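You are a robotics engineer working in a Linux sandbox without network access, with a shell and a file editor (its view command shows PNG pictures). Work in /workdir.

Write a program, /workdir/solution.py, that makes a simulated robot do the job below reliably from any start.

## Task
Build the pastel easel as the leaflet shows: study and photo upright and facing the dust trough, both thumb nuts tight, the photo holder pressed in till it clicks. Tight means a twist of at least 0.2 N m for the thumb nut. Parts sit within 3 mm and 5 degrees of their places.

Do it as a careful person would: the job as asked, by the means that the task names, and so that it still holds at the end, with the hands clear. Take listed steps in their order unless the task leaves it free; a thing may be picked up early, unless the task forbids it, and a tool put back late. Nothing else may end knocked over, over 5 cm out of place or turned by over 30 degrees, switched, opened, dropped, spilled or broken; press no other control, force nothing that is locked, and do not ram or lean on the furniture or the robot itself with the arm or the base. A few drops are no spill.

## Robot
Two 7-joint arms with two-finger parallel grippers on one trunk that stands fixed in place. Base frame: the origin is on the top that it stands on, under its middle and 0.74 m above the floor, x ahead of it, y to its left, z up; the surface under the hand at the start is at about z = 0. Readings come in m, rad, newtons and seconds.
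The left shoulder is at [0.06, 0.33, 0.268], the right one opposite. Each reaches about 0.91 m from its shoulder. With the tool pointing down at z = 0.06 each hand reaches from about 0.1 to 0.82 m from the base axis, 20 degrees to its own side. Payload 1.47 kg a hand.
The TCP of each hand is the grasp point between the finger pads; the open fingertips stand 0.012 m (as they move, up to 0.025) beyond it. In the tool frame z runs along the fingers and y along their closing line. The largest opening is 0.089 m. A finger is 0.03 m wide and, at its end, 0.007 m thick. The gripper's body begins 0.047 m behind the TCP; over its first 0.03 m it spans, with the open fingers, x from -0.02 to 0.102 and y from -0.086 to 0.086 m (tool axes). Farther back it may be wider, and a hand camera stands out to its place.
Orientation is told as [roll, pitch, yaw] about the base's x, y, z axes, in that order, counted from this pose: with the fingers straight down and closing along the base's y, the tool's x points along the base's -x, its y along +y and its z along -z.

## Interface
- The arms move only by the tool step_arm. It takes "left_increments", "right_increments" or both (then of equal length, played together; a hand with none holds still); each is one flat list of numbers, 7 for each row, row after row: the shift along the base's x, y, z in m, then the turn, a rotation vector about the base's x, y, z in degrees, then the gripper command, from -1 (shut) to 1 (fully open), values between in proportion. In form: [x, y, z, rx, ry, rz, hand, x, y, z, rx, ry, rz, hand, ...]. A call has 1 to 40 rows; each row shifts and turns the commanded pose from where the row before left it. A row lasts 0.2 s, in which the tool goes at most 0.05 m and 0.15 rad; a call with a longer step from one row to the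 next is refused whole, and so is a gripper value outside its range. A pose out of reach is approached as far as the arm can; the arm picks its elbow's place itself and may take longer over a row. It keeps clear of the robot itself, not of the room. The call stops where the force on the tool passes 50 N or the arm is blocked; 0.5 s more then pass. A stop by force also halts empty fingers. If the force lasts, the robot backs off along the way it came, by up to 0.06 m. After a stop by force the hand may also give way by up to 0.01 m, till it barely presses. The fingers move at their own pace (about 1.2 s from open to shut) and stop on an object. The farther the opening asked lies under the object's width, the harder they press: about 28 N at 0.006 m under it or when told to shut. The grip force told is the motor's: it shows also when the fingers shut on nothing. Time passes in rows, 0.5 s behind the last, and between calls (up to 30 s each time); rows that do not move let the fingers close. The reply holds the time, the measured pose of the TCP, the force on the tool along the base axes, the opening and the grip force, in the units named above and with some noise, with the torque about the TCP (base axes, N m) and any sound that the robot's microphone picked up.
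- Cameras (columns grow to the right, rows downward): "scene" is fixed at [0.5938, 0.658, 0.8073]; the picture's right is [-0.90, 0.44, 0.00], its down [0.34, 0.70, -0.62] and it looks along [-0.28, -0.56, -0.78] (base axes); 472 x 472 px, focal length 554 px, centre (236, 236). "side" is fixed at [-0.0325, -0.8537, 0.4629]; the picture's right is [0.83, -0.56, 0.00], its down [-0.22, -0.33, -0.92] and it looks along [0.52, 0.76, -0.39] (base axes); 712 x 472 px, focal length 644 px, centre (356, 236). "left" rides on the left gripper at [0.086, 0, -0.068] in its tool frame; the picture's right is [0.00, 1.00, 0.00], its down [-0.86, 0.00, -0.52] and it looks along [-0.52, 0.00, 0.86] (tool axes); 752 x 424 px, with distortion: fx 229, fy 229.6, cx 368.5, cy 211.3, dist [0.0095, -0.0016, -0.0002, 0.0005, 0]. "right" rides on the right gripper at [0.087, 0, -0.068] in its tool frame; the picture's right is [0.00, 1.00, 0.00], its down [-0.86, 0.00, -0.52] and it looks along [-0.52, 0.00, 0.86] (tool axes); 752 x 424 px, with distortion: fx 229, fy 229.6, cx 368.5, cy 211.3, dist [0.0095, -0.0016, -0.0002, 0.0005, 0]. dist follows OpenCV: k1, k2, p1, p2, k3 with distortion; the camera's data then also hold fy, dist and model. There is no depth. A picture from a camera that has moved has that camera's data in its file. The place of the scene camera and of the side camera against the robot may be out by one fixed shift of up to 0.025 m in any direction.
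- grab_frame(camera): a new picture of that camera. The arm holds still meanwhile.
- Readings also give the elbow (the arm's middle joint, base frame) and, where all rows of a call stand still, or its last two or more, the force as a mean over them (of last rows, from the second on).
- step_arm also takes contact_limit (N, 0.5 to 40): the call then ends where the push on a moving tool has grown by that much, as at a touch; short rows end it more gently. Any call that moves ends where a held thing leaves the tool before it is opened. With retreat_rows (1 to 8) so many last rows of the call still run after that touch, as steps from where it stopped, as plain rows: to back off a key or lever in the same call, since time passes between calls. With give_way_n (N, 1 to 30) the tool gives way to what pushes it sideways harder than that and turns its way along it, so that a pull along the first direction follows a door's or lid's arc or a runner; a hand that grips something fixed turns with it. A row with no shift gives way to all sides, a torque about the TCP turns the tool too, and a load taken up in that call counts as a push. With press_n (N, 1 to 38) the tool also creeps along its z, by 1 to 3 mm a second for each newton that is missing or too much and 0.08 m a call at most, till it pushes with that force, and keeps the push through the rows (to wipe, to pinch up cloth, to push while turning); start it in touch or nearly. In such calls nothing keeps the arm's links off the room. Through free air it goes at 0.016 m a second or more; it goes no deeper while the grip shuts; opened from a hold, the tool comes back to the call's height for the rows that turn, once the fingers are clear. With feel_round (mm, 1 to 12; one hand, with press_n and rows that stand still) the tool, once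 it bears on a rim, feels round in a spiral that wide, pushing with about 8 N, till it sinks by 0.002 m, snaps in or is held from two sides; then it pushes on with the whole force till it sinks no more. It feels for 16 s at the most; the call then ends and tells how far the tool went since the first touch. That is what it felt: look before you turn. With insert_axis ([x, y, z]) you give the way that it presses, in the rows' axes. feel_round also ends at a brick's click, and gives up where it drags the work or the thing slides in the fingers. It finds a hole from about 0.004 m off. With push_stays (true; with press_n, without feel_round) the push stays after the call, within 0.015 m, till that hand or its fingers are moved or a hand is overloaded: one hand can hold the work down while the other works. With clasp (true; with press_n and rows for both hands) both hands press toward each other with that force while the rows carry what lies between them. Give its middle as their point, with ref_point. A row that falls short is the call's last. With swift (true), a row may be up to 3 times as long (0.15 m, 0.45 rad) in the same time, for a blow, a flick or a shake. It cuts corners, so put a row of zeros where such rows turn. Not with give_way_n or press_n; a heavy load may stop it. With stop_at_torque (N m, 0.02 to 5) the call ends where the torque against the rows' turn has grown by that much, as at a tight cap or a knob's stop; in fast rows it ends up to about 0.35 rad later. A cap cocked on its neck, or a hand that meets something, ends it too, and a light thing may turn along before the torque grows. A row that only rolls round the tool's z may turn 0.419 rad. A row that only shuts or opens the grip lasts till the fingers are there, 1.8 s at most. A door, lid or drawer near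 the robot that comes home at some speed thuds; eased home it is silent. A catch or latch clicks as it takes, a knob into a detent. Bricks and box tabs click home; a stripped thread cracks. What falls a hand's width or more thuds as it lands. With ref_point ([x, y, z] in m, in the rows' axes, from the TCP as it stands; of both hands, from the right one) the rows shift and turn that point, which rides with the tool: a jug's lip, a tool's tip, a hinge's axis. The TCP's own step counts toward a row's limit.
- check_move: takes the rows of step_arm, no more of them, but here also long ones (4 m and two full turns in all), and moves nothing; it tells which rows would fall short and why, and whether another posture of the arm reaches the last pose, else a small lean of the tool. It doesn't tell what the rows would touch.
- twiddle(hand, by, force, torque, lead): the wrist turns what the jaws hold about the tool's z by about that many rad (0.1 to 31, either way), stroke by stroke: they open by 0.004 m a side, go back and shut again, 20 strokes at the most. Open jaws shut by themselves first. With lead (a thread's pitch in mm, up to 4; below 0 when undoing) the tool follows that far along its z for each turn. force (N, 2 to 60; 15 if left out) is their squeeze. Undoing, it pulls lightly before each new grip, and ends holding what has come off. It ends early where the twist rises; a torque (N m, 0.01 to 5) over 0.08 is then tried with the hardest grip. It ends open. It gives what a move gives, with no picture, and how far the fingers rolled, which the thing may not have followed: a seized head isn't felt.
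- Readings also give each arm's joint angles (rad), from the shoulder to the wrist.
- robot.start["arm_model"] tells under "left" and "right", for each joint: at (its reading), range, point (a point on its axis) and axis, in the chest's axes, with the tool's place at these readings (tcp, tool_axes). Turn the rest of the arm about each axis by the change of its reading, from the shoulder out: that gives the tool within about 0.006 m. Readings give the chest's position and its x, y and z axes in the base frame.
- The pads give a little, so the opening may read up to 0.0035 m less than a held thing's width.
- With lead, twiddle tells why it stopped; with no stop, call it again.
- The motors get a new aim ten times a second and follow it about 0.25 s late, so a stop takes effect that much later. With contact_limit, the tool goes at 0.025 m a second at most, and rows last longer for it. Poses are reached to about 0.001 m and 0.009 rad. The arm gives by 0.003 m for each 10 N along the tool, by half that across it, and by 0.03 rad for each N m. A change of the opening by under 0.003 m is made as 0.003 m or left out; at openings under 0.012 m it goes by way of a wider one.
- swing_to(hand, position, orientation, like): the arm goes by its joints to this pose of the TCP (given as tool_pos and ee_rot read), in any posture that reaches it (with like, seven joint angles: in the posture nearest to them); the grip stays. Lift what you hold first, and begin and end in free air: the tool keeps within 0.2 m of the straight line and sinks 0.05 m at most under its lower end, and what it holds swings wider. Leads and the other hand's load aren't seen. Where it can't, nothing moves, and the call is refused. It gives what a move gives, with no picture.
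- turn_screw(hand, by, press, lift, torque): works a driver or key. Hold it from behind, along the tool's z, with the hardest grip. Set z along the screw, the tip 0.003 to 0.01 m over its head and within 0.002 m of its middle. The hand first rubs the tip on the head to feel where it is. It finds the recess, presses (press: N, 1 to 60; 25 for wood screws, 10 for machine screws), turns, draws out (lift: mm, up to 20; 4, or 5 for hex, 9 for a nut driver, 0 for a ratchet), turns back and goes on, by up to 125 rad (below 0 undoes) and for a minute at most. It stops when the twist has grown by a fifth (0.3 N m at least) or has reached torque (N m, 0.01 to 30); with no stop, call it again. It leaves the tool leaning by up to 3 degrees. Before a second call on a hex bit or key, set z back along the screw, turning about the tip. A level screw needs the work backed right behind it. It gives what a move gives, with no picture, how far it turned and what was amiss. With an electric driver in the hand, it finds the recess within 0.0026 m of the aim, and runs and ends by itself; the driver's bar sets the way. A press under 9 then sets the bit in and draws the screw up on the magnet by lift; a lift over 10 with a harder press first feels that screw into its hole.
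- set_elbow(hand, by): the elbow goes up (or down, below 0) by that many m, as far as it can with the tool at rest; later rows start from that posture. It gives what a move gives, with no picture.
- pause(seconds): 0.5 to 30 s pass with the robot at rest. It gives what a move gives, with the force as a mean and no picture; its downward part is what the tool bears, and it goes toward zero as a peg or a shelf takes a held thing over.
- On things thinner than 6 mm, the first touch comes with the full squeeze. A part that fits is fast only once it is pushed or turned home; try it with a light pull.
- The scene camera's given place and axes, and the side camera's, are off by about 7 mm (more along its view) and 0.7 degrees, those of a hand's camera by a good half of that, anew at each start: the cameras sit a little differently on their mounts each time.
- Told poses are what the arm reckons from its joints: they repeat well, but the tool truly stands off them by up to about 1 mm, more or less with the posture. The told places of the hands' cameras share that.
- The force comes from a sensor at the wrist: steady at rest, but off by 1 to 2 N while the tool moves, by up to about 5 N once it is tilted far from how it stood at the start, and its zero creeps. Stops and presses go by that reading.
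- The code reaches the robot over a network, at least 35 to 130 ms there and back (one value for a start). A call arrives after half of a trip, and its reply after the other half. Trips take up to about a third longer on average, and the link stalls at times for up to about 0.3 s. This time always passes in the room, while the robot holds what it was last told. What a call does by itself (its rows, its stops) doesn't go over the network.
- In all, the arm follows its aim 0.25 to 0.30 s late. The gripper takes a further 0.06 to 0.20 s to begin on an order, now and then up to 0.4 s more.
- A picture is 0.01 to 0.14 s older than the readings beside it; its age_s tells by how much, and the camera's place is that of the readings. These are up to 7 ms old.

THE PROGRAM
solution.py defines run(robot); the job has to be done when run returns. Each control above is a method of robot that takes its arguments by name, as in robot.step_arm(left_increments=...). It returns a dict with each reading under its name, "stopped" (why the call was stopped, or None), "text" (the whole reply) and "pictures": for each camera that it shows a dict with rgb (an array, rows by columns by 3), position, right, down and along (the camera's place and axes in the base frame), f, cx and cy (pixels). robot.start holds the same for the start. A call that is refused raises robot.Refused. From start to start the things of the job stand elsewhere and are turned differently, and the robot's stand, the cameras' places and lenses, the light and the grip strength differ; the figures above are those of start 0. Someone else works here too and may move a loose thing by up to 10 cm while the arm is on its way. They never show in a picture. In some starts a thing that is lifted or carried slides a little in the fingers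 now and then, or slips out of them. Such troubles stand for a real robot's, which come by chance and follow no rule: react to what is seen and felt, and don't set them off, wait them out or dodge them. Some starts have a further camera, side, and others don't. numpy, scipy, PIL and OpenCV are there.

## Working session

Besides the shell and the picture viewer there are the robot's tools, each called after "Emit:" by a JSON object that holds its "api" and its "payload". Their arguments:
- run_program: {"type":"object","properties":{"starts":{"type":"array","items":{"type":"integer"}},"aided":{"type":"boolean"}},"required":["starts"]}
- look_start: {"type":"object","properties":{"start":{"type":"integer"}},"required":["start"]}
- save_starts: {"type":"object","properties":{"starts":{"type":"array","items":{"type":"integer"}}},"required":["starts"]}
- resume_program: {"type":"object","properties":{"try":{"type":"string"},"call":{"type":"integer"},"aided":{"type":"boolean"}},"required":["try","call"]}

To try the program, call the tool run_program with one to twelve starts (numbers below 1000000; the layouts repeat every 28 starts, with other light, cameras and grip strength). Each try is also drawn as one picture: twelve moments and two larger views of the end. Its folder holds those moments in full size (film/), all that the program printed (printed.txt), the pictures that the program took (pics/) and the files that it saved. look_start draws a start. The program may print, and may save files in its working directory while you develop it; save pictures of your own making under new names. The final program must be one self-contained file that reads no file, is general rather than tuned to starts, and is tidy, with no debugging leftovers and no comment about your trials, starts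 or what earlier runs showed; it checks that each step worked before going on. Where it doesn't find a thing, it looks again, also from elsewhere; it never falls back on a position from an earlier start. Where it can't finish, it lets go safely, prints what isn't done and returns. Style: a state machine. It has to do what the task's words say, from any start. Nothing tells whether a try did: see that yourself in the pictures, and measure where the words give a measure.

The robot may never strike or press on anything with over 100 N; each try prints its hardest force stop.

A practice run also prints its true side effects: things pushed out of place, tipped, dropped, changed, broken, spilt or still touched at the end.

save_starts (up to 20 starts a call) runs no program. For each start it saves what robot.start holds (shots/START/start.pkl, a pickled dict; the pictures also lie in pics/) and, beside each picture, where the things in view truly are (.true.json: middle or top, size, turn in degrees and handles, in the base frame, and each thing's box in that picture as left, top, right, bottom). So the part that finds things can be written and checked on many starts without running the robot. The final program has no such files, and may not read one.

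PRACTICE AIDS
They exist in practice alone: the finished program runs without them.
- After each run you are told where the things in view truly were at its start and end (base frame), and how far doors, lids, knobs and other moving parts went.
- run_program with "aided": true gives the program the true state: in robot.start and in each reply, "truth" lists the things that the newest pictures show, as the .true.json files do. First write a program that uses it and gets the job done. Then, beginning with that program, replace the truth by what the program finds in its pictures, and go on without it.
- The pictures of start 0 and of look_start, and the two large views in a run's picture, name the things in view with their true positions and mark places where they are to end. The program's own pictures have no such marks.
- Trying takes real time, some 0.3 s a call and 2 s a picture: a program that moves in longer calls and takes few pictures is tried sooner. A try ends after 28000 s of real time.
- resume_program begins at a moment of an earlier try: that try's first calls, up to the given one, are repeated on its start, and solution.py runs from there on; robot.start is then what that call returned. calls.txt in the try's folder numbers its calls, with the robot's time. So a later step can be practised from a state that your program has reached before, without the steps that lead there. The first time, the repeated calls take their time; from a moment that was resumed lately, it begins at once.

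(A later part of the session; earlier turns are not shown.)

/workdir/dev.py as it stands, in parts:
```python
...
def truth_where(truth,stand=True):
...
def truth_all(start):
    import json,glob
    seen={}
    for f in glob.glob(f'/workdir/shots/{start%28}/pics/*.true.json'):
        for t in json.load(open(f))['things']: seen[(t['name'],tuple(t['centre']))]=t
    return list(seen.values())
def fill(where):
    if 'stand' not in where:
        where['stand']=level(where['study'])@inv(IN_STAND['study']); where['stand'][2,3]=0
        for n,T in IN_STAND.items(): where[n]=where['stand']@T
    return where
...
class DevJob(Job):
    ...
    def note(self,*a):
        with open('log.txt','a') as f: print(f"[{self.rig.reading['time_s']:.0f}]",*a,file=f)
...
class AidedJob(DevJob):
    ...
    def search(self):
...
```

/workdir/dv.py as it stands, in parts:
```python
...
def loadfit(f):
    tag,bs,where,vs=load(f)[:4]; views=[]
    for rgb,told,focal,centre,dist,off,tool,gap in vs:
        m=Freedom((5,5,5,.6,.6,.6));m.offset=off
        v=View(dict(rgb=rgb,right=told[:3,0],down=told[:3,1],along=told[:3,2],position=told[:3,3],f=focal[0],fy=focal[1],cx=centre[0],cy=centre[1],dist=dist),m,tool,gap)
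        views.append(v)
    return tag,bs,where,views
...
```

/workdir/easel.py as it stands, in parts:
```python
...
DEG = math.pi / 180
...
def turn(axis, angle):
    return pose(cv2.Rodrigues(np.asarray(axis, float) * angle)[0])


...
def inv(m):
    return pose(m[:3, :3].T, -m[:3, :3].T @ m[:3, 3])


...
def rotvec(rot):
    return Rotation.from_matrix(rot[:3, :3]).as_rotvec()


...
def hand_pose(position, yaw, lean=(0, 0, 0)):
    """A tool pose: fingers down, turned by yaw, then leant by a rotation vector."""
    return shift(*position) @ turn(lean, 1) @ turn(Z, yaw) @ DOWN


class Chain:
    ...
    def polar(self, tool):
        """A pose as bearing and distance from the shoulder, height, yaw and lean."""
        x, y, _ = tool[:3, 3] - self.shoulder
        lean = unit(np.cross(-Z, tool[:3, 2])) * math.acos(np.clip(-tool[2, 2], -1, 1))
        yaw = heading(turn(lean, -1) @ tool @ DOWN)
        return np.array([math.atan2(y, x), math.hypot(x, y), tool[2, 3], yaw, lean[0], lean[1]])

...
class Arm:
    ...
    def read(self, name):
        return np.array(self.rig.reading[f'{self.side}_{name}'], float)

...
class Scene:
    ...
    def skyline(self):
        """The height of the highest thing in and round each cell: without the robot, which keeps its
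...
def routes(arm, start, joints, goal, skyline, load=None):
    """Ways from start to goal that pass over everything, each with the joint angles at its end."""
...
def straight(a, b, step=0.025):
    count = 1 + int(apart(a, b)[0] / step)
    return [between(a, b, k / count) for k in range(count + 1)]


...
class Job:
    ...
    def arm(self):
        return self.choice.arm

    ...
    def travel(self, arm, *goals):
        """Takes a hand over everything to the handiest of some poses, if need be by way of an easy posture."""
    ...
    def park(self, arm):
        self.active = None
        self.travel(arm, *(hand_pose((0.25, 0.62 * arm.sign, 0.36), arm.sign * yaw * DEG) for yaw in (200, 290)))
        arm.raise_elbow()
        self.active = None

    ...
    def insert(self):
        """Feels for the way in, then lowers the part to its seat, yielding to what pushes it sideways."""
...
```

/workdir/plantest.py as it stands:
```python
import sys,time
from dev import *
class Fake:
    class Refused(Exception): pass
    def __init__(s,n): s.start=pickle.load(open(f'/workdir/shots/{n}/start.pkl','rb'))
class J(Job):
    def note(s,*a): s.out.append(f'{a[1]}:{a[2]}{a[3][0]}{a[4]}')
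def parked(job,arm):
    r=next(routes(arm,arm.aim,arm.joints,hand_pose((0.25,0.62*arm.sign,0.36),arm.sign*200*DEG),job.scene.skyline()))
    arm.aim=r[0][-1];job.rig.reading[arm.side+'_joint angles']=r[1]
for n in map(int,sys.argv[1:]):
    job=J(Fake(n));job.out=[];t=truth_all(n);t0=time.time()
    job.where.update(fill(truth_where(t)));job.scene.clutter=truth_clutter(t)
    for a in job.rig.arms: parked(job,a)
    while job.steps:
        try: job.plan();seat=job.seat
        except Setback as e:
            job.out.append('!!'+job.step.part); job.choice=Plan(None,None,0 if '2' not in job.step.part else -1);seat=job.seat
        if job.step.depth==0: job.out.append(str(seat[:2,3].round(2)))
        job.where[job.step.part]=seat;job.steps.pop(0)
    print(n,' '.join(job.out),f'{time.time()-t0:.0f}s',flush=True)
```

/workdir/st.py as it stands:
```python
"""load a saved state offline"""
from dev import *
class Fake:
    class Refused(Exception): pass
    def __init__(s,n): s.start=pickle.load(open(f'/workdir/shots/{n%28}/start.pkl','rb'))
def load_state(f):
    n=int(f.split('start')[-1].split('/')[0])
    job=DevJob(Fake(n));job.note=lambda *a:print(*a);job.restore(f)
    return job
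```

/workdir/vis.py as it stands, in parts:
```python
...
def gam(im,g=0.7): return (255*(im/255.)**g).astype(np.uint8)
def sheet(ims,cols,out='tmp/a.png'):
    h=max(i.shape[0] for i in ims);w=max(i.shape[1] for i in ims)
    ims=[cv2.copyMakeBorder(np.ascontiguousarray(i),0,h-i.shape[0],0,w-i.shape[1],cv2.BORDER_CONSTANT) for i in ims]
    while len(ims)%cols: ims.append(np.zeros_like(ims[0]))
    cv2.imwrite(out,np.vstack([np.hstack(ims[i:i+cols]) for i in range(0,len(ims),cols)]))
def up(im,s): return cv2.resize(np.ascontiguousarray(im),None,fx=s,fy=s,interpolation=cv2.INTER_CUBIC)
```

View /workdir/tmp/a.png

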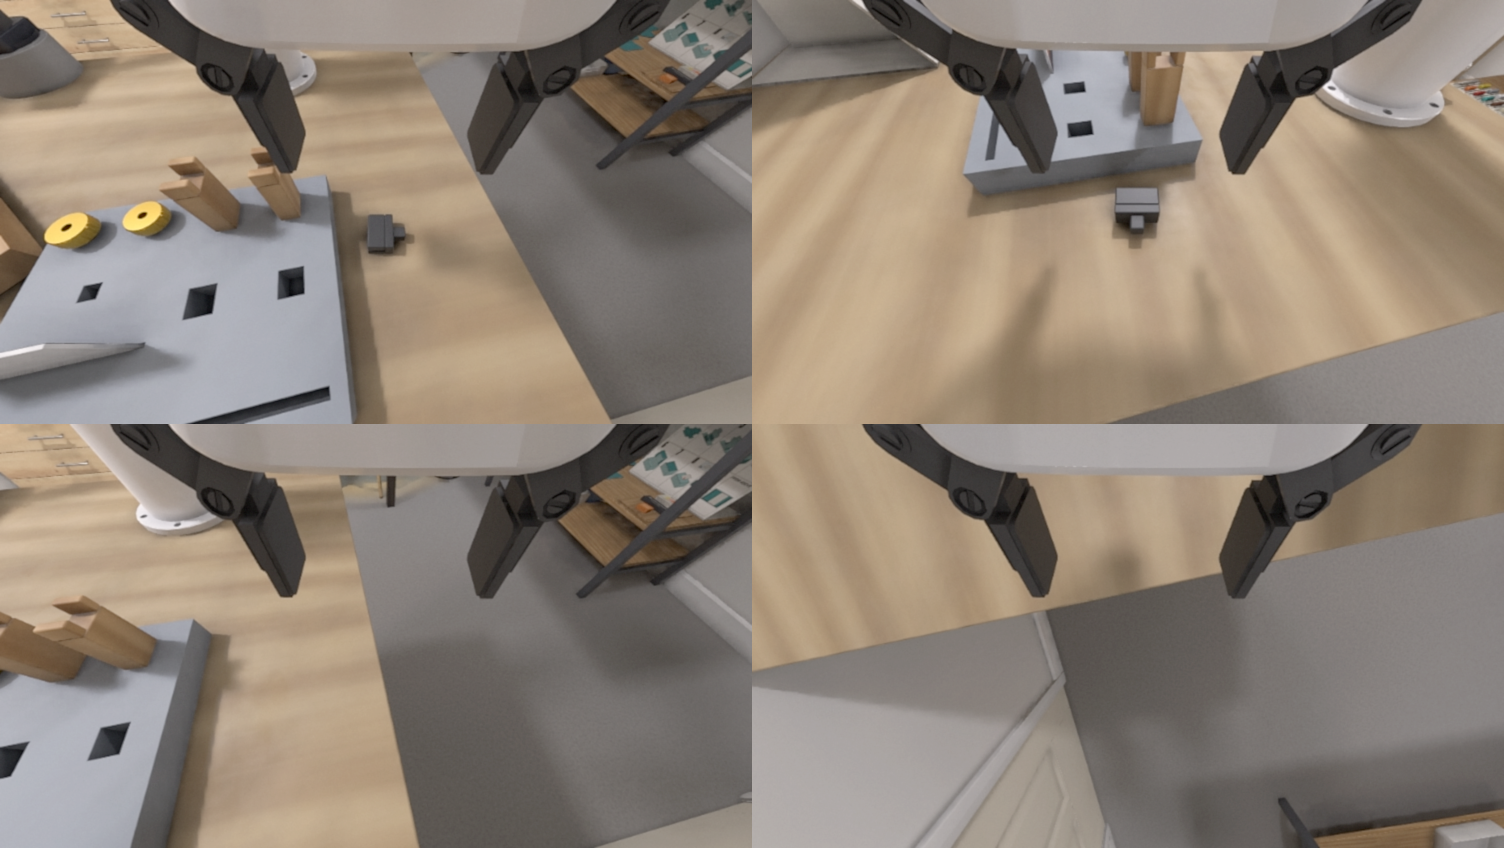

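```bash
cd /workdir && for s in 6 9; do echo "---- $s"; ./lg 016 $s "GRASP study" | grep -v "^       \(base\|post\|ledge\)\|push" | cut -c1-150 | head -24; done; for s in 1 20; do echo "---- $s"; ./lg 016 $s "GRASP study" | grep -v "^       \(base\|post\)" | cut -c1-150 | head -44; done
```

```text
---- 6
[213] == GRASP study call 132
[220] shut 0.0051 [-0.9  0.   0.7] 26.8
[222] lift None 0.0047 [-0.3  0.2 -0.9]
[222] == AIM study call 138
[234]   fit 22 
      *study   sup 0.56 n  60 off [ 0.3 -0.  -0.   0.1  0.  -0.2] err [-11.   -0.   13.4] yaw -0.2 tilt 0.8/15 
      *study   sup 0.60 n  70 off [ 1.7 -0.2 -0.6  0.   6.2 -0.2] err [-4.8  0.1 11.1] yaw -0.2 tilt 5.4/15
[234]   fit 23 
[235]   fit 24 
      *study   sup 0.47 n  59 off [ 0.4  0.2 -0.   0.1  0.  -0.1] err [-15.6   0.4  14. ] yaw -0.3 tilt 0.4/21 
      *study   sup 0.60 n  72 off [ 1.8  0.1 -1.3  0.1  7.8 -0.2] err [-8.   0.4 11.9] yaw -0.3 tilt 8.2/21
[235]   fit 25 
[235] == INSERT study call 145
[236]    aim 0.0 0.0 [  0.3  -0.4 124.1] [-0.3 -0.   0.1] [ 1.7 -0.4  4.8] [ 0.11  0.29 -0.02] 0.0047
[238]    touch [  0.8  -0.5 122.4] [-0.3 -0.   0.1] [ 1.1 -0.3  1.2] [ 0.01 -0.02 -0.02] 0.0047
[240]    aim 0.0 1.3 [  0.5   2.2 124.2] [ 0.4 -0.2  0.2] [ 0.1 -0.3  0.8] [0.03 0.09 0.01] 0.0047
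[242]    touch [  0.2   1.7 123.7] [ 0.2 -0.   0.2] [ 0.2 -0.6  0.5] [0.04 0.05 0.01] 0.0047
[244]    aim 1.1 0.7 [  0.2   1.7 124.5] [ 0.2 -0.   0.1] [-0.1 -0.2 -0.4] [ 0.04  0.01 -0.01] 0.0047
[245]    touch [  0.4   1.5 124.3] [0.2 0.1 0.1] [0.  0.1 0.2] [ 0.04  0.04 -0.02] 0.0047
[247]    aim 1.1 -0.6 [  0.8  -0.1 124.5] [ 0.  -0.   0.1] [0.1 0.3 1.9] [ 0.07  0.16 -0.03] 0.0047
[248]    touch [  1.2  -0.6 123.7] [ 0.  -0.2  0.1] [0.5 0.2 1.4] [ 0.03  0.12 -0.03] 0.0047
[250]    aim 0.0 -1.3 [  0.4  -1.  124.2] [ 0.  -0.3  0.1] [ 0.4 -0.1  0.5] [ 0.04  0.05 -0.02] 0.0047
[251]    touch [  0.3  -1.  124.2] [ 0.  -0.2  0.1] [ 0.  -0.1  0.7] [ 0.05  0.01 -0.02] 0.0047
[254]    aim -1.1 -0.7 [ -0.7  -0.7 124.3] [-0.  -0.3  0.2] [ 0.5 -0.2  1.1] [0.01 0.04 0.  ] 0.0047
---- 9
[214] == GRASP study call 130
[221] shut 0.0052 [-1.7  0.4  0.8] 26.3
[223] lift None 0.0049 [-0.2  0.1 -0.9]
[223] == AIM study call 136
[229]   fit 22 
      *study   sup 0.71 n  66 off [-0.3  0.2  0.1  0.  -0.   0.2] err [ 1.3 -0.1  0. ] yaw 0.2 tilt 0.3/1 
      *study   sup 0.78 n  67 off [ 1.  -0.   2.1  0.3  1.   0.3] err [ 3.4  0.3 -2.5] yaw 0.1 tilt 1.0/1
[229]   fit 23 
[231]   fit 24 
      *study   sup 0.62 n  60 off [-0.5  0.2  0.1  0.1 -0.  -0.1] err [ 0.5 -0.7 -0.2] yaw -0.1 tilt 0.2/1 
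      *study   sup 0.89 n  68 off [0.2 0.3 4.6 0.  0.9 0.3] err [ 1.8 -0.7 -5.2] yaw -0.5 tilt 1.0/1
[231]   fit 25 
[231] == INSERT study call 142
[232]    aim 0.0 0.0 [ -0.9  -0.1 124.2] [-0.1  0.3 -0.2] [-0.1  0.1 -0.8] [-0.02 -0.04  0.  ] 0.0049
[235]    free [ -0.7  -0.1 114.2] [-0.1  0.2 -0.2] [ 0.  -0.1 -0.3] [0.02 0.01 0.  ] 0.0049
[237]    touch [-1.7  0.1 97.1] [ 0.2  0.1 -0. ] [ 1.8 -1.2 -0.1] [-0.08 -0.13  0.02] 0.0049
[240]    touch [-2.8  0.2 93.8] [ 0.2  0.3 -0. ] [ 1.5 -0.9 -0.3] [-0.07 -0.1   0.01] 0.0049
[242]    touch [-3.2 -0.1 92.4] [0.1 0.3 0.1] [ 2.  -1.4  0.1] [-0.12 -0.04  0.05] 0.0049
[244]    touch [-3.9  0.4 90.7] [ 0.1  0.3 -0. ] [ 1.4 -0.8 -0.8] [-0.12 -0.14  0.02] 0.0049
[246]    touch [-4.3  0.6 89.4] [ 0.2  0.3 -0. ] [ 1.5 -1.  -0.5] [-0.07 -0.11  0.01] 0.0049
[248]    touch [-5.3  0.4 88.2] [0.2 0.3 0.1] [ 1.7 -1.1  0. ] [-0.09 -0.01  0.04] 0.0049
[249] SETBACK INSERT the study jams
[249] == RECOVER study call 156
[249] still held
---- 1
[217] == GRASP study call 130
[224] shut 0.0048 [-0.1  0.2  0.9] 26.4
[226] lift None 0.0048 [ 0.2 -0.4 -0.7]
[226] == AIM study call 136
[232]   fit 22 
      *study   sup 0.66 n  56 off [ 0.   0.5 -0.  -0.   0.1  0.1] err [-2.   0.2  4.6] yaw 0.1 tilt 0.1/4 
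      *study   sup 0.62 n  56 off [ 3.2 -0.1 -9.3 -0.1  4.5 -0. ] err [ 4.6  0.7 11.7] yaw 0.2 tilt 4.5/4
[232]   fit 23 
       ledge   sup 0.96 n  25 off [ 0.   0.  -0.  -0.   0.   0.1] err [-0.5 -0.5 -0.7] yaw -0.3 tilt 0.4/0
[233]   fit 24 
      *study   sup 0.33 n  56 off [ 0.7  0.4 -0.  -0.2  0.1  0.1] err [-0.9  0.1  4.3] yaw 0.1 tilt 0.1/4 
      *study   sup 0.73 n  56 off [ 1.8  0.1 -9.8 -0.4  2.3  0.1] err [ 1.9  0.2 13. ] yaw 0.1 tilt 2.3/4
[233]   fit 25 
       ledge   sup 0.86 n   6 off [ 0.  0. -0. -0. -0. -0.] err [-0.2 -0.8 -0.5] yaw -0.4 tilt 0.4/0
[233] == INSERT study call 142
[235]    aim 0.0 0.0 [  0.6   0.7 124.3] [ 0.1 -0.2 -0.3] [ 0.5 -0.3 -0.6] [-0.02  0.05  0.01] 0.0048
[238]    free [  0.5   0.6 114.3] [ 0.1 -0.2 -0.3] [ 0.2 -0.3 -0.5] [-0.02  0.    0.01] 0.0048
[240]    free [-0.4  0.6 74.4] [ 0.   0.3 -0.3] [ 0.4 -0.2 -0.5] [-0.01  0.01 -0.01] 0.0048
[242]     push [-0.015  0.     0.   ]
[245]    free [-0.1 -0.3 34.8] [0.  0.2 0.2] [ 0.3 -0.1 -0.4] [ 0.01  0.01 -0.03] 0.0048
[246]     push [0.015 0.045 0.   ]
[250]    touch [-0.1 -0.4 14.7] [0.  0.3 0.1] [ 1.  -0.1 -0.3] [-0.06 -0.04 -0.03] 0.0048
[250]     push [0.743 0.297 0.   ]
[252]    touch [ 0.6  0.3 14.4] [ 0.  -0.   0.1] [ 1.2 -0.6 -0.4] [-0.02 -0.04 -0.03] 0.0048
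[252]     push [ 0.735 -0.315  0.   ]
[254]    touch [ 1.5  0.  13.8] [0.  0.1 0.1] [ 1.3 -0.3 -0.1] [-0.03  0.01 -0.03] 0.0048
[254]     push [0.8 0.  0. ]
[256]    touch [ 2.   0.8 12.7] [-0.   0.4 -0.1] [0.2 0.  0.5] [-0.02  0.11 -0.04] 0.0048
[256]     push [-0.566  0.566  0.   ]
[258]    touch [ 1.7  0.7 13.4] [-0.1  0.1  0. ] [ 0.9 -0.6  0. ] [-0.03  0.02 -0.04] 0.0048
[258]     push [ 0.64 -0.48  0.  ]
[261]    touch [ 2.   0.2 13. ] [-0.1  0.1  0.1] [ 1.5 -0.7  0.9] [-0.05  0.   -0.03] 0.0048
[261]     push [ 0.743 -0.297  0.   ]
[262] SETBACK INSERT the study jams
[262] == RECOVER study call 162
[262] still held
---- 20
[250] == GRASP study call 154
[257] shut 0.0048 [-0.6 -0.1  0.1] 26.6
[259] lift None 0.0048 [-0.1  0.1 -1. ]
[259] == AIM study call 160
[266]   fit 25 
      *study   sup 0.57 n  56 off [ 0.2 -0.2  0.  -0.   0.   0. ] err [-0.1  0.1 16.5] yaw 0.1 tilt 0.2/0 
      *study   sup 0.63 n  58 off [ 4.2 -0.3  0.1  0.2  1.  -0.1] err [ 4.6  0.3 16. ] yaw 0.2 tilt 1.1/0
[266]   fit 26 
       ledge   sup 0.93 n   9 off [-0. -0. -0.  0.  0. -0.] err [-1.  -0.4 -0.1] yaw -0.5 tilt 0.2/0
[268]   fit 27 
      *study   sup 0.66 n  56 off [ 0.7  0.1  0.  -0.   0.1  0.1] err [ 0.7 -0.5 17. ] yaw 0.2 tilt 0.3/0 
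      *study   sup 0.68 n  58 off [ 3.4  0.1 -1.3 -0.1 -1.3  0.1] err [ 2.3 -0.5 18.9] yaw 0.2 tilt 1.1/0
[268]   fit 28 
       ledge   sup 0.94 n   8 off [ 0. -0. -0.  0.  0. -0.] err [-0.9 -1.   0.1] yaw -0.5 tilt 0.3/0
[268] == INSERT study call 166
[269]    aim 0.0 0.0 [  0.   -0.3 124.1] [-0.1 -0.1 -0.2] [ 0.1  0.1 -1. ] [-0.01 -0.03  0.  ] 0.0048
[272]    free [ -0.5   0.4 114.1] [-0.1 -0.1 -0.2] [ 0.4  0.1 -0.9] [-0.02  0.02  0.01] 0.0048
[274]    free [-0.2  0.2 73.7] [-0.1 -0.1 -0.2] [ 0.1  0.5 -1. ] [-0.05 -0.04  0.  ] 0.0048
[276]     push [0.    0.075 0.   ]
[279]    free [-0.4 -0.2 34.5] [-0.1 -0.1 -0.1] [ 0.4  0.4 -1. ] [-0.06 -0.02  0.01] 0.0048
[280]     push [0.045 0.03  0.   ]
[283]    touch [-0.1  0.6 16.7] [-0.1 -0.  -0.2] [0.  0.6 0.5] [-0.03 -0.04  0.01] 0.0048
[283]     push [-0.157  0.784  0.   ]
[285]    touch [-0.1 -0.7 16.2] [-0.1 -0.  -0.2] [-0.4  0.2 -0.2] [-0.06 -0.11 -0.01] 0.0048
[285]     push [-0.784  0.157  0.   ]
[288]    touch [ 0.4 -1.4 16.7] [-0.1 -0.  -0.1] [0.  0.3 0. ] [-0.07 -0.05  0.  ] 0.0048
[288]     push [-0.358  0.716  0.   ]
[290]    touch [ 0.9 -1.4 16.6] [ 0.1 -0.  -0.1] [1.6 0.1 0.2] [-0.09 -0.05  0.04] 0.0048
[290]     push [0.8 0.  0. ]
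[292]    touch [ 0.7 -1.  16.5] [-0.1 -0.  -0.2] [0.2 0.3 0.1] [-0.02  0.01  0.  ] 0.0048
[292]     push [0.358 0.716 0.   ]
[294]    touch [ 0.1 -1.6 16.3] [-0.1 -0.  -0.2] [ 0.7  0.1 -0.1] [-0.1  -0.03  0.04] 0.0048
[294]     push [0.8 0.  0. ]
[295] SETBACK INSERT the study jams
[295] == RECOVER study call 186
[295] still held
```

```bash
cd /workdir && echo ---5; ./lg 016 5 "PLAN post 2" | grep "plan\|BANNED" | head -8; echo ---20;  ./lg 016 20 "PLAN post 2" | grep "plan\|BANNED" | head -8; echo ---19; ./lg 016 19 "PLAN photo" | grep -v "^       \(base\|post\|ledge\|study\|rail\)" | cut -c1-150 | head -90
```

```text
---5
[95] plan post 2 1.2 left 2 0
[104] BANNED
[104] plan post 2 2.81 left 3 0
[112] BANNED
[114] plan post 2 2.56 left 1 0
[119] BANNED
[134] plan trough 0.85 right 1 0
[187] plan fork 1 0.22 left 6 0
---20
[90] plan post 2 0.2 left 0 1
[100] BANNED
[100] plan post 2 0.23 left 1 1
[108] BANNED
[108] plan post 2 1.18 left 2 1
[114] BANNED
[114] plan post 2 8.0 left 3 1
[162] plan ledge 1.38 right 1 1
---19
[371] == PLAN photo call 223
[373] plan photo 0.14 left 0 0
[373] == APPROACH photo call 224
[381]   fit 40 
       photo   sup 0.82 n 104 off [ 0.   0.4  0.3 -1.6  0.1  0.3] err [-0.5 -0.2  0.3] yaw 0.3 tilt 1.6/1
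[381] == GRASP photo call 230
[388] shut 0.0019 [ 0.  -1.1 -0.4] 24.2
[390] lift None 0.0019 [ 0.1 -0.9 -0.4]
[390] == AIM photo call 236
[396]   fit 41 
      *photo   sup 0.75 n  43 off [ 0.2 -0.1 -0.  -0.1  0.  -0.1] err [ 0.2 -0.7  0.1] yaw -0.3 tilt 0.2/0 
      *photo   sup 0.76 n  45 off [ 1.7  0.  -3.2 -0.  -0.6 -0. ] err [ 1.5 -0.9  3.3] yaw -0.4 tilt 0.8/0
[396]   fit 42 
       holder  sup 0.70 n  40 off [-0.   0.3  0.  -0.  -0.   0. ] err [ 0.5 -0.2 -1.1] yaw -0.3 tilt 0.2/0
[398]   fit 43 
      *photo   sup 0.79 n  43 off [ 0.1  0.2  0.  -0.1 -0.  -0. ] err [ 0.4 -0.3 -0.3] yaw -0.4 tilt 0.3/0 
      *photo   sup 0.74 n  48 off [ 0.5  0.4 -0.9 -0.1 -0.3  0. ] err [ 0.7 -0.4  0.6] yaw -0.4 tilt 0.5/0
[398]   fit 44 
       holder  sup 0.75 n  38 off [-0.   0.1  0.  -0.  -0.   0.1] err [ 0.6 -0.1 -0.7] yaw -0.2 tilt 0.3/0
[398] == INSERT photo call 242
[399]    aim 0.0 0.0 [ 0.1  0.8 18.3] [ 0.2 -0.2 -0.1] [ 0.2 -1.3 -0.5] [0.2  0.04 0.01] 0.0019
[402]    free [0.  0.7 8.4] [ 0.2 -0.2 -0.1] [ 0.  -1.3 -0.6] [0.21 0.   0.01] 0.0019
[403]    free [-0.1  0.   5.4] [-0.3  0.1 -0.1] [ 0.  -0.8 -0.4] [0.13 0.   0.01] 0.0019
[404]     push [0.   0.06 0.  ]
[407]    touch [-0.6  0.   0.6] [-0.3  0.1 -0.1] [-0.3 -0.8  0. ] [ 0.14 -0.01  0.  ] 0.0019
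[407] == RELEASE photo call 248
[410] == CHECK photo call 250
[415]   fit 45 
       holder  sup 0.71 n  38 off [ 0.  -0.6 -0.1  0.   0.   0.2] err [-1.1 -0.4 -0.9] yaw -0.1 tilt 0.2/0 
       photo   sup 0.85 n  64 off [-0.4  0.7  0.5  0.4 -0.  -0. ] err [-1.4  0.1  0.2] yaw -0.3 tilt 0.4/0
[415] CHECK photo 0.85 [-0.4  0.1  0.5] [ 0.3 -0.1 -0.2]
[415] == PLAN trough call 253
[415] plan trough 1.59 right 14 1
[415] == APPROACH trough call 253
[432]   fit 46 
       trough  sup 0.75 n 155 off [-0.5  0.1 -0.8  2.2 -0.2 -0.4] err [-0.5  0.1 -0.8] yaw -0.4 tilt 2.2/0
[432] == GRASP trough call 261
[439] shut 0.0032 [-0.5 -0.6  1.1] 25.1
[439] SETBACK GRASP the trough is not between the fingers
[439] == RECOVER trough call 266
[453]   fit 47
[453] DROPPED dust trough [0.356, -0.324, 0.023] -18.0 0 hand (np.float64(0.3602), np.float64(-0.312), np.float64(0.047))
[453] == PLAN fork 1 call 275
[454] plan fork 1 0.7 left 0 0
[454] == APPROACH fork 1 call 276
[466]   fit 48 
       fork 1  sup 0.83 n 118 off [ 0.3  0.1  0.  -0.  -0.2 -0.3] err [-0.4  0.2  0. ] yaw -0.3 tilt 0.2/0
[466] == GRASP fork 1 call 284
[474] shut 0.0159 [-0.2 -1.2 -0.4] 28.4
[476] lift None 0.0159 [ 0.2 -1.  -0.9]
[476] == AIM fork 1 call 290
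[483]   fit 49 
      *fork 1  sup 0.34 n  57 off [ 0.1  0.1 -0.1 -0.   0.1  0. ] err [-0.5 -0.4  3.7] yaw -0.2 tilt 0.2/0 
      *fork 1  sup 0.62 n  61 off [-7.6  0.2  8.8 -0.1  7.7  0. ] err [-5.8 -0.5 -5. ] yaw -0.2 tilt 7.4/0
[483]   fit 50 
       holder  sup 0.00 n   0 off [0. 0. 0. 0. 0. 0.] err [-1.8 -0.9 -1.2] yaw -0.1 tilt 0.2/0 
       photo   sup 0.00 n   0 off [0. 0. 0. 0. 0. 0.] err [-2.1 -0.4 -0.2] yaw -0.3 tilt 0.3/0
[484]   fit 51 
      *fork 1  sup 0.37 n  57 off [ 0.7  0.2 -0.3 -0.1  0.2  0. ] err [ 1.6 -0.8  3.8] yaw -0.4 tilt 7.6/8 
      *fork 1  sup 0.62 n  61 off [-7.5  0.2  8.1 -0.1  7.6  0. ] err [-5.3 -0.8 -3.5] yaw -0.4 tilt 0.2/8
[484]   fit 52 
       holder  sup 0.00 n   0 off [0. 0. 0. 0. 0. 0.] err [-2.  -1.  -1.1] yaw -0.1 tilt 0.1/0 
       photo   sup 0.00 n   0 off [0. 0. 0. 0. 0. 0.] err [-2.5 -0.5 -0. ] yaw -0.3 tilt 0.2/0
[484] == INSERT fork 1 call 296
[486]    aim 0.0 0.0 [-0.2  0.2 18.9] [0.2 0.  0. ] [ 0.  -1.2 -0.6] [0.18 0.01 0.  ] 0.0159
[489]    free [-0.2  0.8  9. ] [ 0.2  0.  -0. ] [-0.3 -2.2 -0.2] [ 0.09 -0.01 -0.01] 0.0159
[490]    free [-0.3  1.4  5.4] [ 0.4  0.2 -0. ] [-0.7 -3.5  0.2] [-0.01  0.07 -0.02] 0.0159
[491]     push [-0.09  -0.343  0.   ]
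[493]    touch [-0.3  1.3  4.4] [-0.1  0.  -0.1] [-0.5 -2.6 -0.3] [ 0.06  0.05 -0.03] 0.0159
[493]     push [-0.269 -0.753  0.   ]
[495]    free [-0.7  0.9  5.7] [ 0.   0.  -0.2] [-0.2 -4.  -0.6] [ 0.09  0.   -0.02] 0.0159
[496]     push [-0.03  -0.373  0.   ]
[498]    touch [-0.1  1.3  4.4] [-0.2  0.  -0.1] [-0.1 -1.7  0.1] [ 0.14  0.03 -0.04] 0.0159
[498]     push [-0.157 -0.784  0.   ]
[500]    free [-0.2  1.2  5. ] [-0.3 -0.   0. ] [ 0.1 -1.6 -0.9] [ 0.24  0.02 -0.01] 0.0159
[501]     push [-0.03 -0.03  0.  ]
[503]    touch [-0.9  1.2  4.2] [-0.3  0.  -0.1] [ 0.1 -0.6 -1.1] [ 0.16 -0.11 -0.02] 0.0159
[503]     push [ 0.132  0.789 -0.   ]
[505]    free [0.4 1.3 5.4] [0.  0.  0.1] [ 1.  -0.2 -3.3] [ 0.03 -0.33  0.02] 0.0159
[506]     push [ 0.209  0.254 -0.   ]
[509]    touch [-0.3  1.4  4.7] [ 0.1 -0.1  0. ] [ 0.9 -0.8 -0.4] [ 0.19 -0.01 -0.07] 0.0159
[509]     push [0.731 0.325 0.   ]
[510]    free [-0.8  1.2  5.5] [ 0.2 -0.1  0.2] [-0.5 -1.1 -0.3] [ 0.11  0.01 -0.01] 0.0159
[511]     push [-0.06  -0.015  0.   ]
[514]    touch [-0.7  1.3  4.6] [ 0.  -0.2 -0. ] [-0.7 -1.  -0.1] [ 0.07  0.02 -0.04] 0.0159
[514]     push [-0.769  0.22   0.   ]
[515]    free [-0.1  1.   5.6] [ 0.1 -0.1 -0. ] [ 0.1 -2.  -0.4] [ 0.11  0.08 -0.01] 0.0159
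[516]     push [ 0.    -0.164  0.   ]
[519]    touch [-0.2  1.1  4.3] [ 0.  -0.1 -0.1] [-0.2 -1.2 -0.3] [ 0.1   0.03 -0.06] 0.0159
[519]     push [-0.8  0.   0. ]
```

```bash
cd /workdir && cat > slides.py <<'EOF'
import sys,glob,re
for d in sorted(sum((glob.glob(f'runs/{r}_start*') for r in sys.argv[1:]),[]),key=lambda s:int(s.split('start')[1])):
    L=open(d+'/log.txt').read().split('\n');out=[];seen=set()
    for i,l in enumerate(L):
        m=re.match(r'\s+\*(\w+ ?\d?)\s+sup (\S+) .*err \[(.*)\] yaw (\S+) tilt (\S+)/(\S+)',l)
        if m and 'fit' in L[i-1] and m[1] not in seen:
            seen.add(m[1]);e=list(map(float,m[3].split()))
            f=re.search(r'fit (\d+)',L[i-1])[1]
            big=abs(e[0])>2.6 or abs(e[2])>1.5 or float(m[6])>1.5 and 'trough' not in m[1]
            out.append(f"{m[1].strip()}#{f}:x{e[0]} z{e[2]} t{m[6]} s{m[2]}" if big else '.')
    print(d[5:],' '.join(out))
EOF
python slides.py 015 016
```

```text
016_start0 . . . . . . . . stick#55:x-0.5 z-0.4 t13 s0.68
016_start1 . . . study#22:x-2.0 z4.6 t4 s0.66
015_start2 . . . . . . . .
016_start3 
016_start5 . .
016_start6 . . . study#22:x-11.0 z13.4 t15 s0.56
016_start7 . . . . . . .
016_start8 . . . . . . trough#41:x0.6 z3.5 t11 s0.58
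016_start9 . . . .
015_start10 . . . . . . . .
015_start11 . . . . . . . .
016_start13 . . . . . . .
016_start16 . . . . . . . . stick#53:x0.9 z-0.7 t13 s0.85
015_start18 . . . . . . .
016_start19 . . . . . . . fork 1#49:x-0.5 z3.7 t0 s0.34
016_start20 . . ledge#19:x-1.0 z2.6 t3 s0.39 study#25:x-0.1 z16.5 t0 s0.57
015_start24 post 1#4:x-0.6 z2.3 t1 s0.73 . .
015_start26 
```

```bash
cd /workdir && python - <<'EOF'
from dev import *
from dv import *
ims=[]
for s,k in ((9,22),(9,24),(1,22),(1,24),(6,22),(20,25),(20,27),(7,22)):
    n,b,w,vs=loadfit(f'runs/016_start{s}/fits/{k:03d}.pkl')
    v=vs[0];print(n)
    ims.append(gam(up(v.rgb[::-1,::-1,::-1].astype(np.uint8)[:,330:436],2),0.6))
sheet(ims,8)
EOF
```

```text
['study', 'study']
['study', 'study']
['study', 'study']
['study', 'study']
['study', 'study']
['study', 'study']
['study', 'study']
['study', 'study']
```

View /workdir/tmp/a.png

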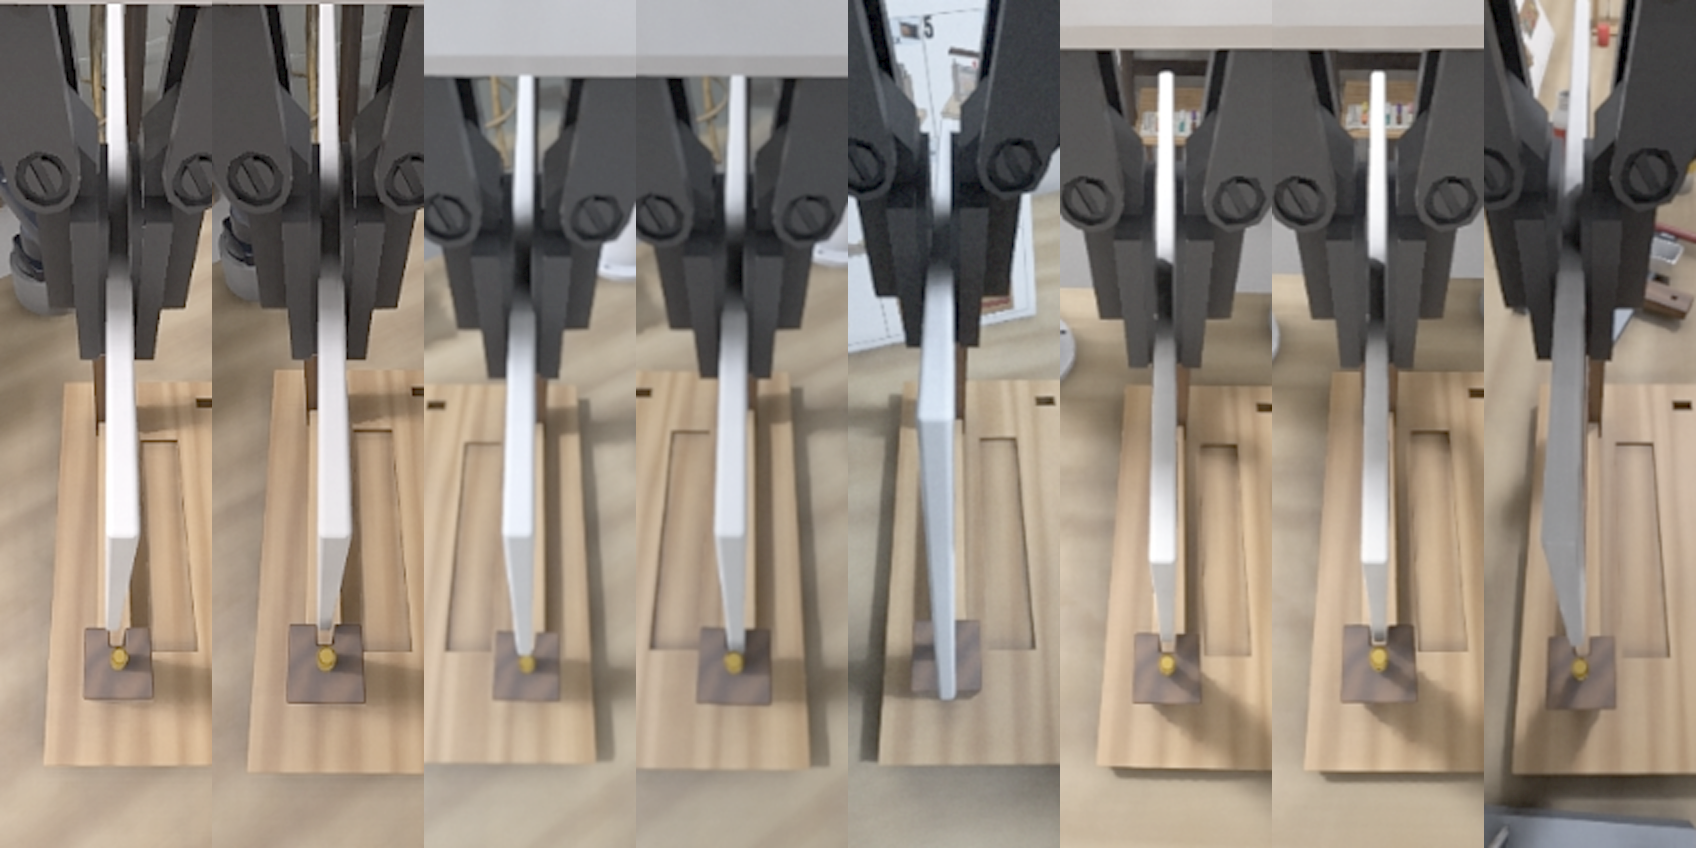

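```bash
cd /workdir && python - <<'EOF'
import cv2,numpy as np
ims=[cv2.imread(f'runs/016_start{s}/film.png')[600:] for s in (9,6)]
cv2.imwrite('tmp/a.png',np.vstack(ims))
EOF
```

```text
(no output)
```

View /workdir/tmp/a.png

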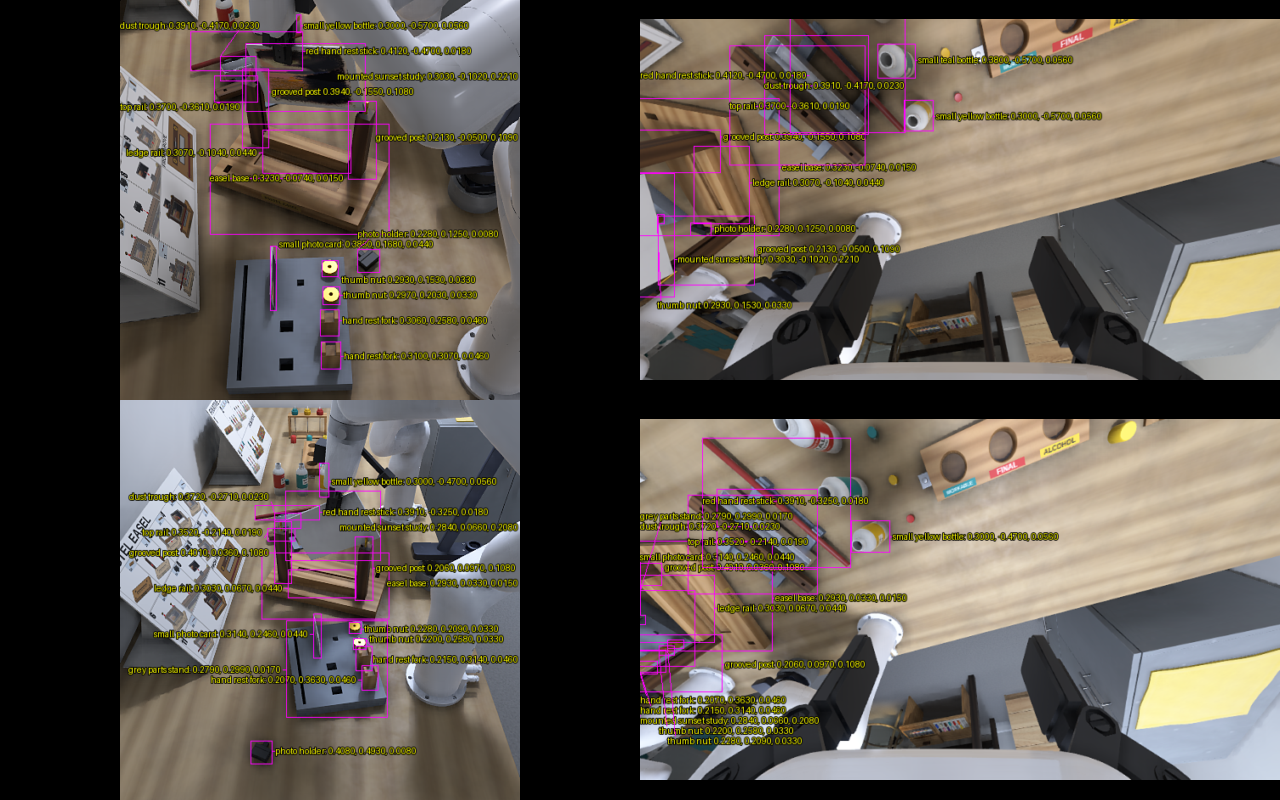

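```bash
cd /workdir
python why.py "5:post 2" 2>&1 | tail -20; python - <<'EOF'
from st import *
import glob
f=sorted(glob.glob('runs/016_start16/states/*RECOVER*'))[0]
job=load_state(f);arm=job.arm
pick=job.where['holder']@job.choice.grip.tool
print('16',fmt(pick),pick[:3,2],arm.side,arm.chain.polar(pick))
EOF
./lg 016 16 "PLAN holder" | head -8;  ./lg 016 13 "PLAN trough" | head -8; grep -n "" runs/016_start13/calls.txt | sed -n 226,236p; for s in 0 16 5; do ./lg 016 $s "GRASP trough" | sed -n '1,/CHECK trough [0-9]/p' | grep -v "^       \(base\|post\|ledge\|study\|rail\)" | cut -c1-150; done
```

```text
--- 5 post 2 base [ 225. -102.    0.] [ 0.  0. 68.] part [367.5 250.9   6. ] [ 0.  0. 80.]
0 pick 
   seat 0 post 1:5 colR:-4 ['0.0/0.0 0.0/0.0 0.0/0.0', 'nofetch']
   seat 1  ['0.0/0.0 0.0/0.0 0.0/0.0', 'nofetch']
1 pick 
   seat 0 post 1:5 ['0.0/0.0 2.1/0.0 2.2/0.0', 'nocarry']
   seat 1  ['0.0/0.0 0.0/0.0 0.0/0.0', 'nocarry']
2 pick 
   seat 0 post 1:5 ['0.0/0.0 0.0/0.0 0.0/0.0', 'nocarry']
   seat 1  ['0.0/0.0 0.0/0.0 0.0/0.0', 'nocarry']
3 pick 
   seat 0 post 1:5 ['1.9/0.0 0.0/0.0 0.0/0.0', 'nocarry']
   seat 1  ['1.9/0.0 0.0/0.0 0.0/0.0', 'nocarry']
16 [173.5 454.6  31.2] [180. -40.   6.] [ 0.639  0.067 -0.766] left [ 0.831  0.169  0.031 -3.037  0.073 -0.694]
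[310] == PLAN holder call 193
[310] plan holder 5.62 left 14 2
[310] == APPROACH holder call 193
[326] UNWIND
[329] SETBACK APPROACH there is no way to the pose
[329] == RECOVER holder call 200
[340]   fit 33
[340] DROPPED photo holder [0.187, 0.456, 0.008] -84.0 90 hand (np.float64(0.3594), np.float64(0.3291), np.float64(0.3386))
[377] == PLAN trough call 230
[377] plan trough 1.49 right 1 0
[377] == APPROACH trough call 230
[392] SETBACK APPROACH the arm fell short
[392] == RECOVER trough call 237
[396] nolook the arm fell short
[396]   fit 40
[396] DROPPED dust trough [0.394, -0.343, 0.011] -6.0 0 hand (np.float64(0.3953), np.float64(-0.3587), np.float64(0.0891))
226:226 372.1 s step_arm
227:227 372.2 s grab_frame
228:228 372.3 s check_move
229:229 376.7 s step_arm
230:230 376.8 s grab_frame
231:231 377.6 s check_move
232:232 384.0 s step_arm
233:233 384.1 s check_move
234:234 387.9 s step_arm
235:235 388.0 s grab_frame
236:236 388.1 s check_move
[372] == GRASP trough call 233
[379] shut 0.003 [-0.2 -0.7  1.2] 25.2
[381] lift None 0.003 [ 0.1 -0.6  0. ]
[381] == AIM trough call 239
[390]   fit 37 
      *trough  sup 0.90 n  25 off [-0.6  0.2 -0.1 -0.  -0.   0. ] err [-1.  -1.1 -0.1] yaw -0.3 tilt 10.9/11 
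      *trough  sup 0.94 n  22 off [-0.6  0.  -0.8 -0.  -0.2 -0. ] err [-1.  -0.8  0.6] yaw -0.3 tilt 10.8/11
[390]   fit 38 
[391]   fit 39 
      *trough  sup 0.91 n  26 off [-0.9  0.2 -0.1 -0.  -0.   0. ] err [-0.9 -1.2 -0.3] yaw -0.3 tilt 10.9/11 
      *trough  sup 0.93 n  23 off [-0.9 -0.1 -1.  -0.  -0.2 -0.1] err [-0.9 -0.8  0.6] yaw -0.2 tilt 10.8/11
[391]   fit 40 
[391] == INSERT trough call 245
[393]    aim 0.0 0.0 [ 0.2 -1.3  7.1] [ 0.3 -0.2  0.2] [ 0.5 -0.7 -0.2] [0.12 0.08 0.02] 0.003
[395]    free [ 0.3 -0.4 -0.2] [-0.3  0.1  0.2] [ 0.5 -0.7  0.1] [0.12 0.09 0.03] 0.003
[396]    touch [ 0.5  0.1 -1.4] [-0.4 -0.1  0.1] [ 0.1 -0.9  1.5] [ 0.17 -0.05  0.02] 0.003
[396] == SETTLE trough call 248
[398]    settle [ 0.1 -0.   0.1] [-0.3  0.1  0.2] [ 0.  -0.5  0. ] [0.1  0.01 0.03] 0.003
[399]    settled True [0.5 1.7 0. ] [-0.4  0.1  0.1] [ 0.5 -1.3  0.6] [ 0.13  0.   -0.02] 0.003
[399] == RELEASE trough call 250
[403] == CHECK trough call 252
[408]   fit 41 
       trough  sup 0.90 n  54 off [ 0.4  0.9 -0.2 -0.2  0.  -0. ] err [-0.6  0.2  1.2] yaw -0.4 tilt 0.3/0
[408] CHECK trough 0.9 [ 0.4  0.9 -0.2] [-0.2  0.  -0. ]
[352] == GRASP trough call 217
[360] shut 0.0027 [-0.1 -0.1 -0.1] 24.8
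[362] lift None 0.0027 [ 0.1  0.  -0.7]
[362] == AIM trough call 223
[370]   fit 35 
      *trough  sup 0.72 n  45 off [-0.   0.1 -0.1  0.   0.  -0. ] err [-1.2  0.8 -0.8] yaw -0.5 tilt 10.8/11 
      *trough  sup 0.71 n  62 off [-0.9 -0.2  2.   0.   2.2  0.1] err [-1.6  1.5 -2.8] yaw -1.0 tilt 11.0/11
[370]   fit 36 
[371]   fit 37 
      *trough  sup 0.54 n  64 off [-0.2  0.1 -0.1  0.   0.2  0.1] err [-1.6  1.2 -0.5] yaw -0.6 tilt 10.8/11 
      *trough  sup 0.72 n  63 off [-0.4 -0.1  1.4  0.   2.1  0.2] err [-1.4  1.8 -1.9] yaw -1.1 tilt 11.0/11
[371]   fit 38 
[371] == INSERT trough call 229
[373]    aim 0.0 0.0 [-0.2  1.7  8. ] [ 0.3 -0.2  0.1] [-0.1 -0.1 -0.2] [ 0.   -0.02  0.  ] 0.0027
[375]    free [-0.3  0.1  0.2] [ 0.3 -0.2  0.1] [-0.2  0.1 -0.5] [-0.03 -0.03  0.  ] 0.0027
[376]    touch [-0.1 -0.1 -0.7] [ 0.2 -0.3  0.1] [-0.6  0.  -0.2] [-0.02 -0.07 -0.01] 0.0027
[376] == SETTLE trough call 232
[377]    settle [-0.2 -0.1  0.3] [ 0.2 -0.1  0.1] [ 0.2  0.2 -0.6] [-0.04  0.03  0.01] 0.0027
[379]    settled True [-0.4 -2.1  1.3] [ 0.2 -0.  -0.1] [-0.1 -0.1  0.1] [-0.04  0.02  0.01] 0.0033
[379] == RELEASE trough call 234
[383] == CHECK trough call 236
[388]   fit 39 
       trough  sup 0.93 n  54 off [ 0.4 -0.9 -0.1  0.2  0.  -0.1] err [-0.6  0.   0.6] yaw -0.1 tilt 0.1/0
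[388] CHECK trough 0.93 [ 0.4 -0.9 -0.1] [ 0.1  0.  -0.1]
[149] == GRASP trough call 96
[156] shut 0.0029 [0.4 0.  0.4] 25.1
[158] lift None 0.0029 [ 0.   0.2 -0.8]
[158] == AIM trough call 102
[166]   fit 14 
      *trough  sup 0.54 n  68 off [ 0.1  0.2  0.2 -0.   0.1 -0.1] err [-0.5  1.5 -1.1] yaw -0.1 tilt 10.8/11 
      *trough  sup 0.64 n  56 off [-0.2  0.9  0.9  0.   0.6  0.4] err [-0.5  1.  -1.9] yaw -0.7 tilt 10.9/11
[166]   fit 15 
[167]   fit 16 
      *trough  sup 0.61 n  84 off [ 0.2  0.2  0.2  0.   0.1 -0.1] err [ 0.2  0.7 -0.5] yaw -0.1 tilt 11.0/11 
      *trough  sup 0.68 n  54 off [0.1 0.7 0.7 0.  0.3 0.4] err [ 0.2  0.3 -1.1] yaw -0.6 tilt 10.9/11
[167]   fit 17 
[167] == INSERT trough call 108
[169]    aim 0.0 0.0 [0.1 1.7 8. ] [-0.  -0.1 -0. ] [ 0.3  0.  -0.3] [-0.01  0.02  0.  ] 0.0029
[171]    free [ 0.3 -0.2 -0.4] [0.1 0.  0. ] [-0.4  0.6 -0.4] [0.02 0.03 0.07] 0.0032
[172]    touch [ 0.6 -0.5 -1.2] [-0.1 -0.1  0. ] [-0.4  0.4  0.5] [ 0.09 -0.01  0.05] 0.0032
[172] == SETTLE trough call 111
[174]    settle [-0.5 -0.2  0.4] [-0.1 -0.  -0.1] [ 0.2  0.1 -0.6] [-0.01  0.06  0.03] 0.0029
[175]    settled True [-0.3 -0.4  0.2] [0.1 0.  0.1] [-0.6  0.5  0. ] [0.05 0.06 0.1 ] 0.0032
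[175] == RELEASE trough call 113
[179] == CHECK trough call 115
[185]   fit 18 
       trough  sup 0.88 n  54 off [ 0.4 -0.7 -0.3  0.  -0.  -0.4] err [0.3 0.9 0.2] yaw -0.3 tilt 0.1/0
[185] CHECK trough 0.88 [ 0.4 -0.7 -0.3] [ 0.  -0.  -0.4]
```

```bash
cd /workdir && cat > solution.py <<'EOF'
import sys
sys.path.insert(0,'/workdir')
from dev import *
def ask(arm,way):
    picks=np.unique(np.linspace(0,len(way)-1,min(len(way),40)).round().astype(int))
    rows,here=[],arm.aim
    for goal in (way[k] for k in picks):
        rows+=[*map(float,goal[:3,3]-here[:3,3]),*map(float,rotvec(goal@inv(here))/DEG),arm.grip];here=goal
    return arm.rig.robot.check_move(**{f'{arm.side}_increments':rows})['text'],[way[k] for k in picks]
def run(robot):
    job=AidedJob(robot);L,R=job.rig.arms
    job.where.update(fill(truth_where(truth_all(5))))
    job.park(R)
    job.travel(L,hand_pose((0.36,0.2,0.34),120*DEG))
    sky=job.scene.skyline();out=[]
    goals=[((x,y,z),yaw,(0,0,0)) for (x,y) in ((0.154,-0.183),(0.19,-0.2),(0.13,-0.1),(0.13,0.0),(0.12,0.1)) for z in (0.06,0.165) for yaw in (-22,68,158,248)]
    goals+=[((0.187,0.456,0.03),yaw,turn(Z,yaw*DEG)[:3,1]*lean*DEG) for yaw in (6,186,96,276) for lean in (0,-20,20,-40,40)]
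    for g in goals:
        goal=hand_pose(g[0],g[1]*DEG,g[2])
        r=next(routes(L,L.aim,L.joints,goal,sky),None)
        if r is None: job.note(g,'no route');continue
        way=r[0][:-1]+straight(r[0][-2],goal,0.03)[1:]
        t,w=ask(L,way)
        job.note(g,len(w),r[1].round(2),t.replace('\n',' | ')[:420]);out.append((g,w,t))
    pickle.dump(out,open('out.pkl','wb'))
EOF
```

```text
(no output)
```

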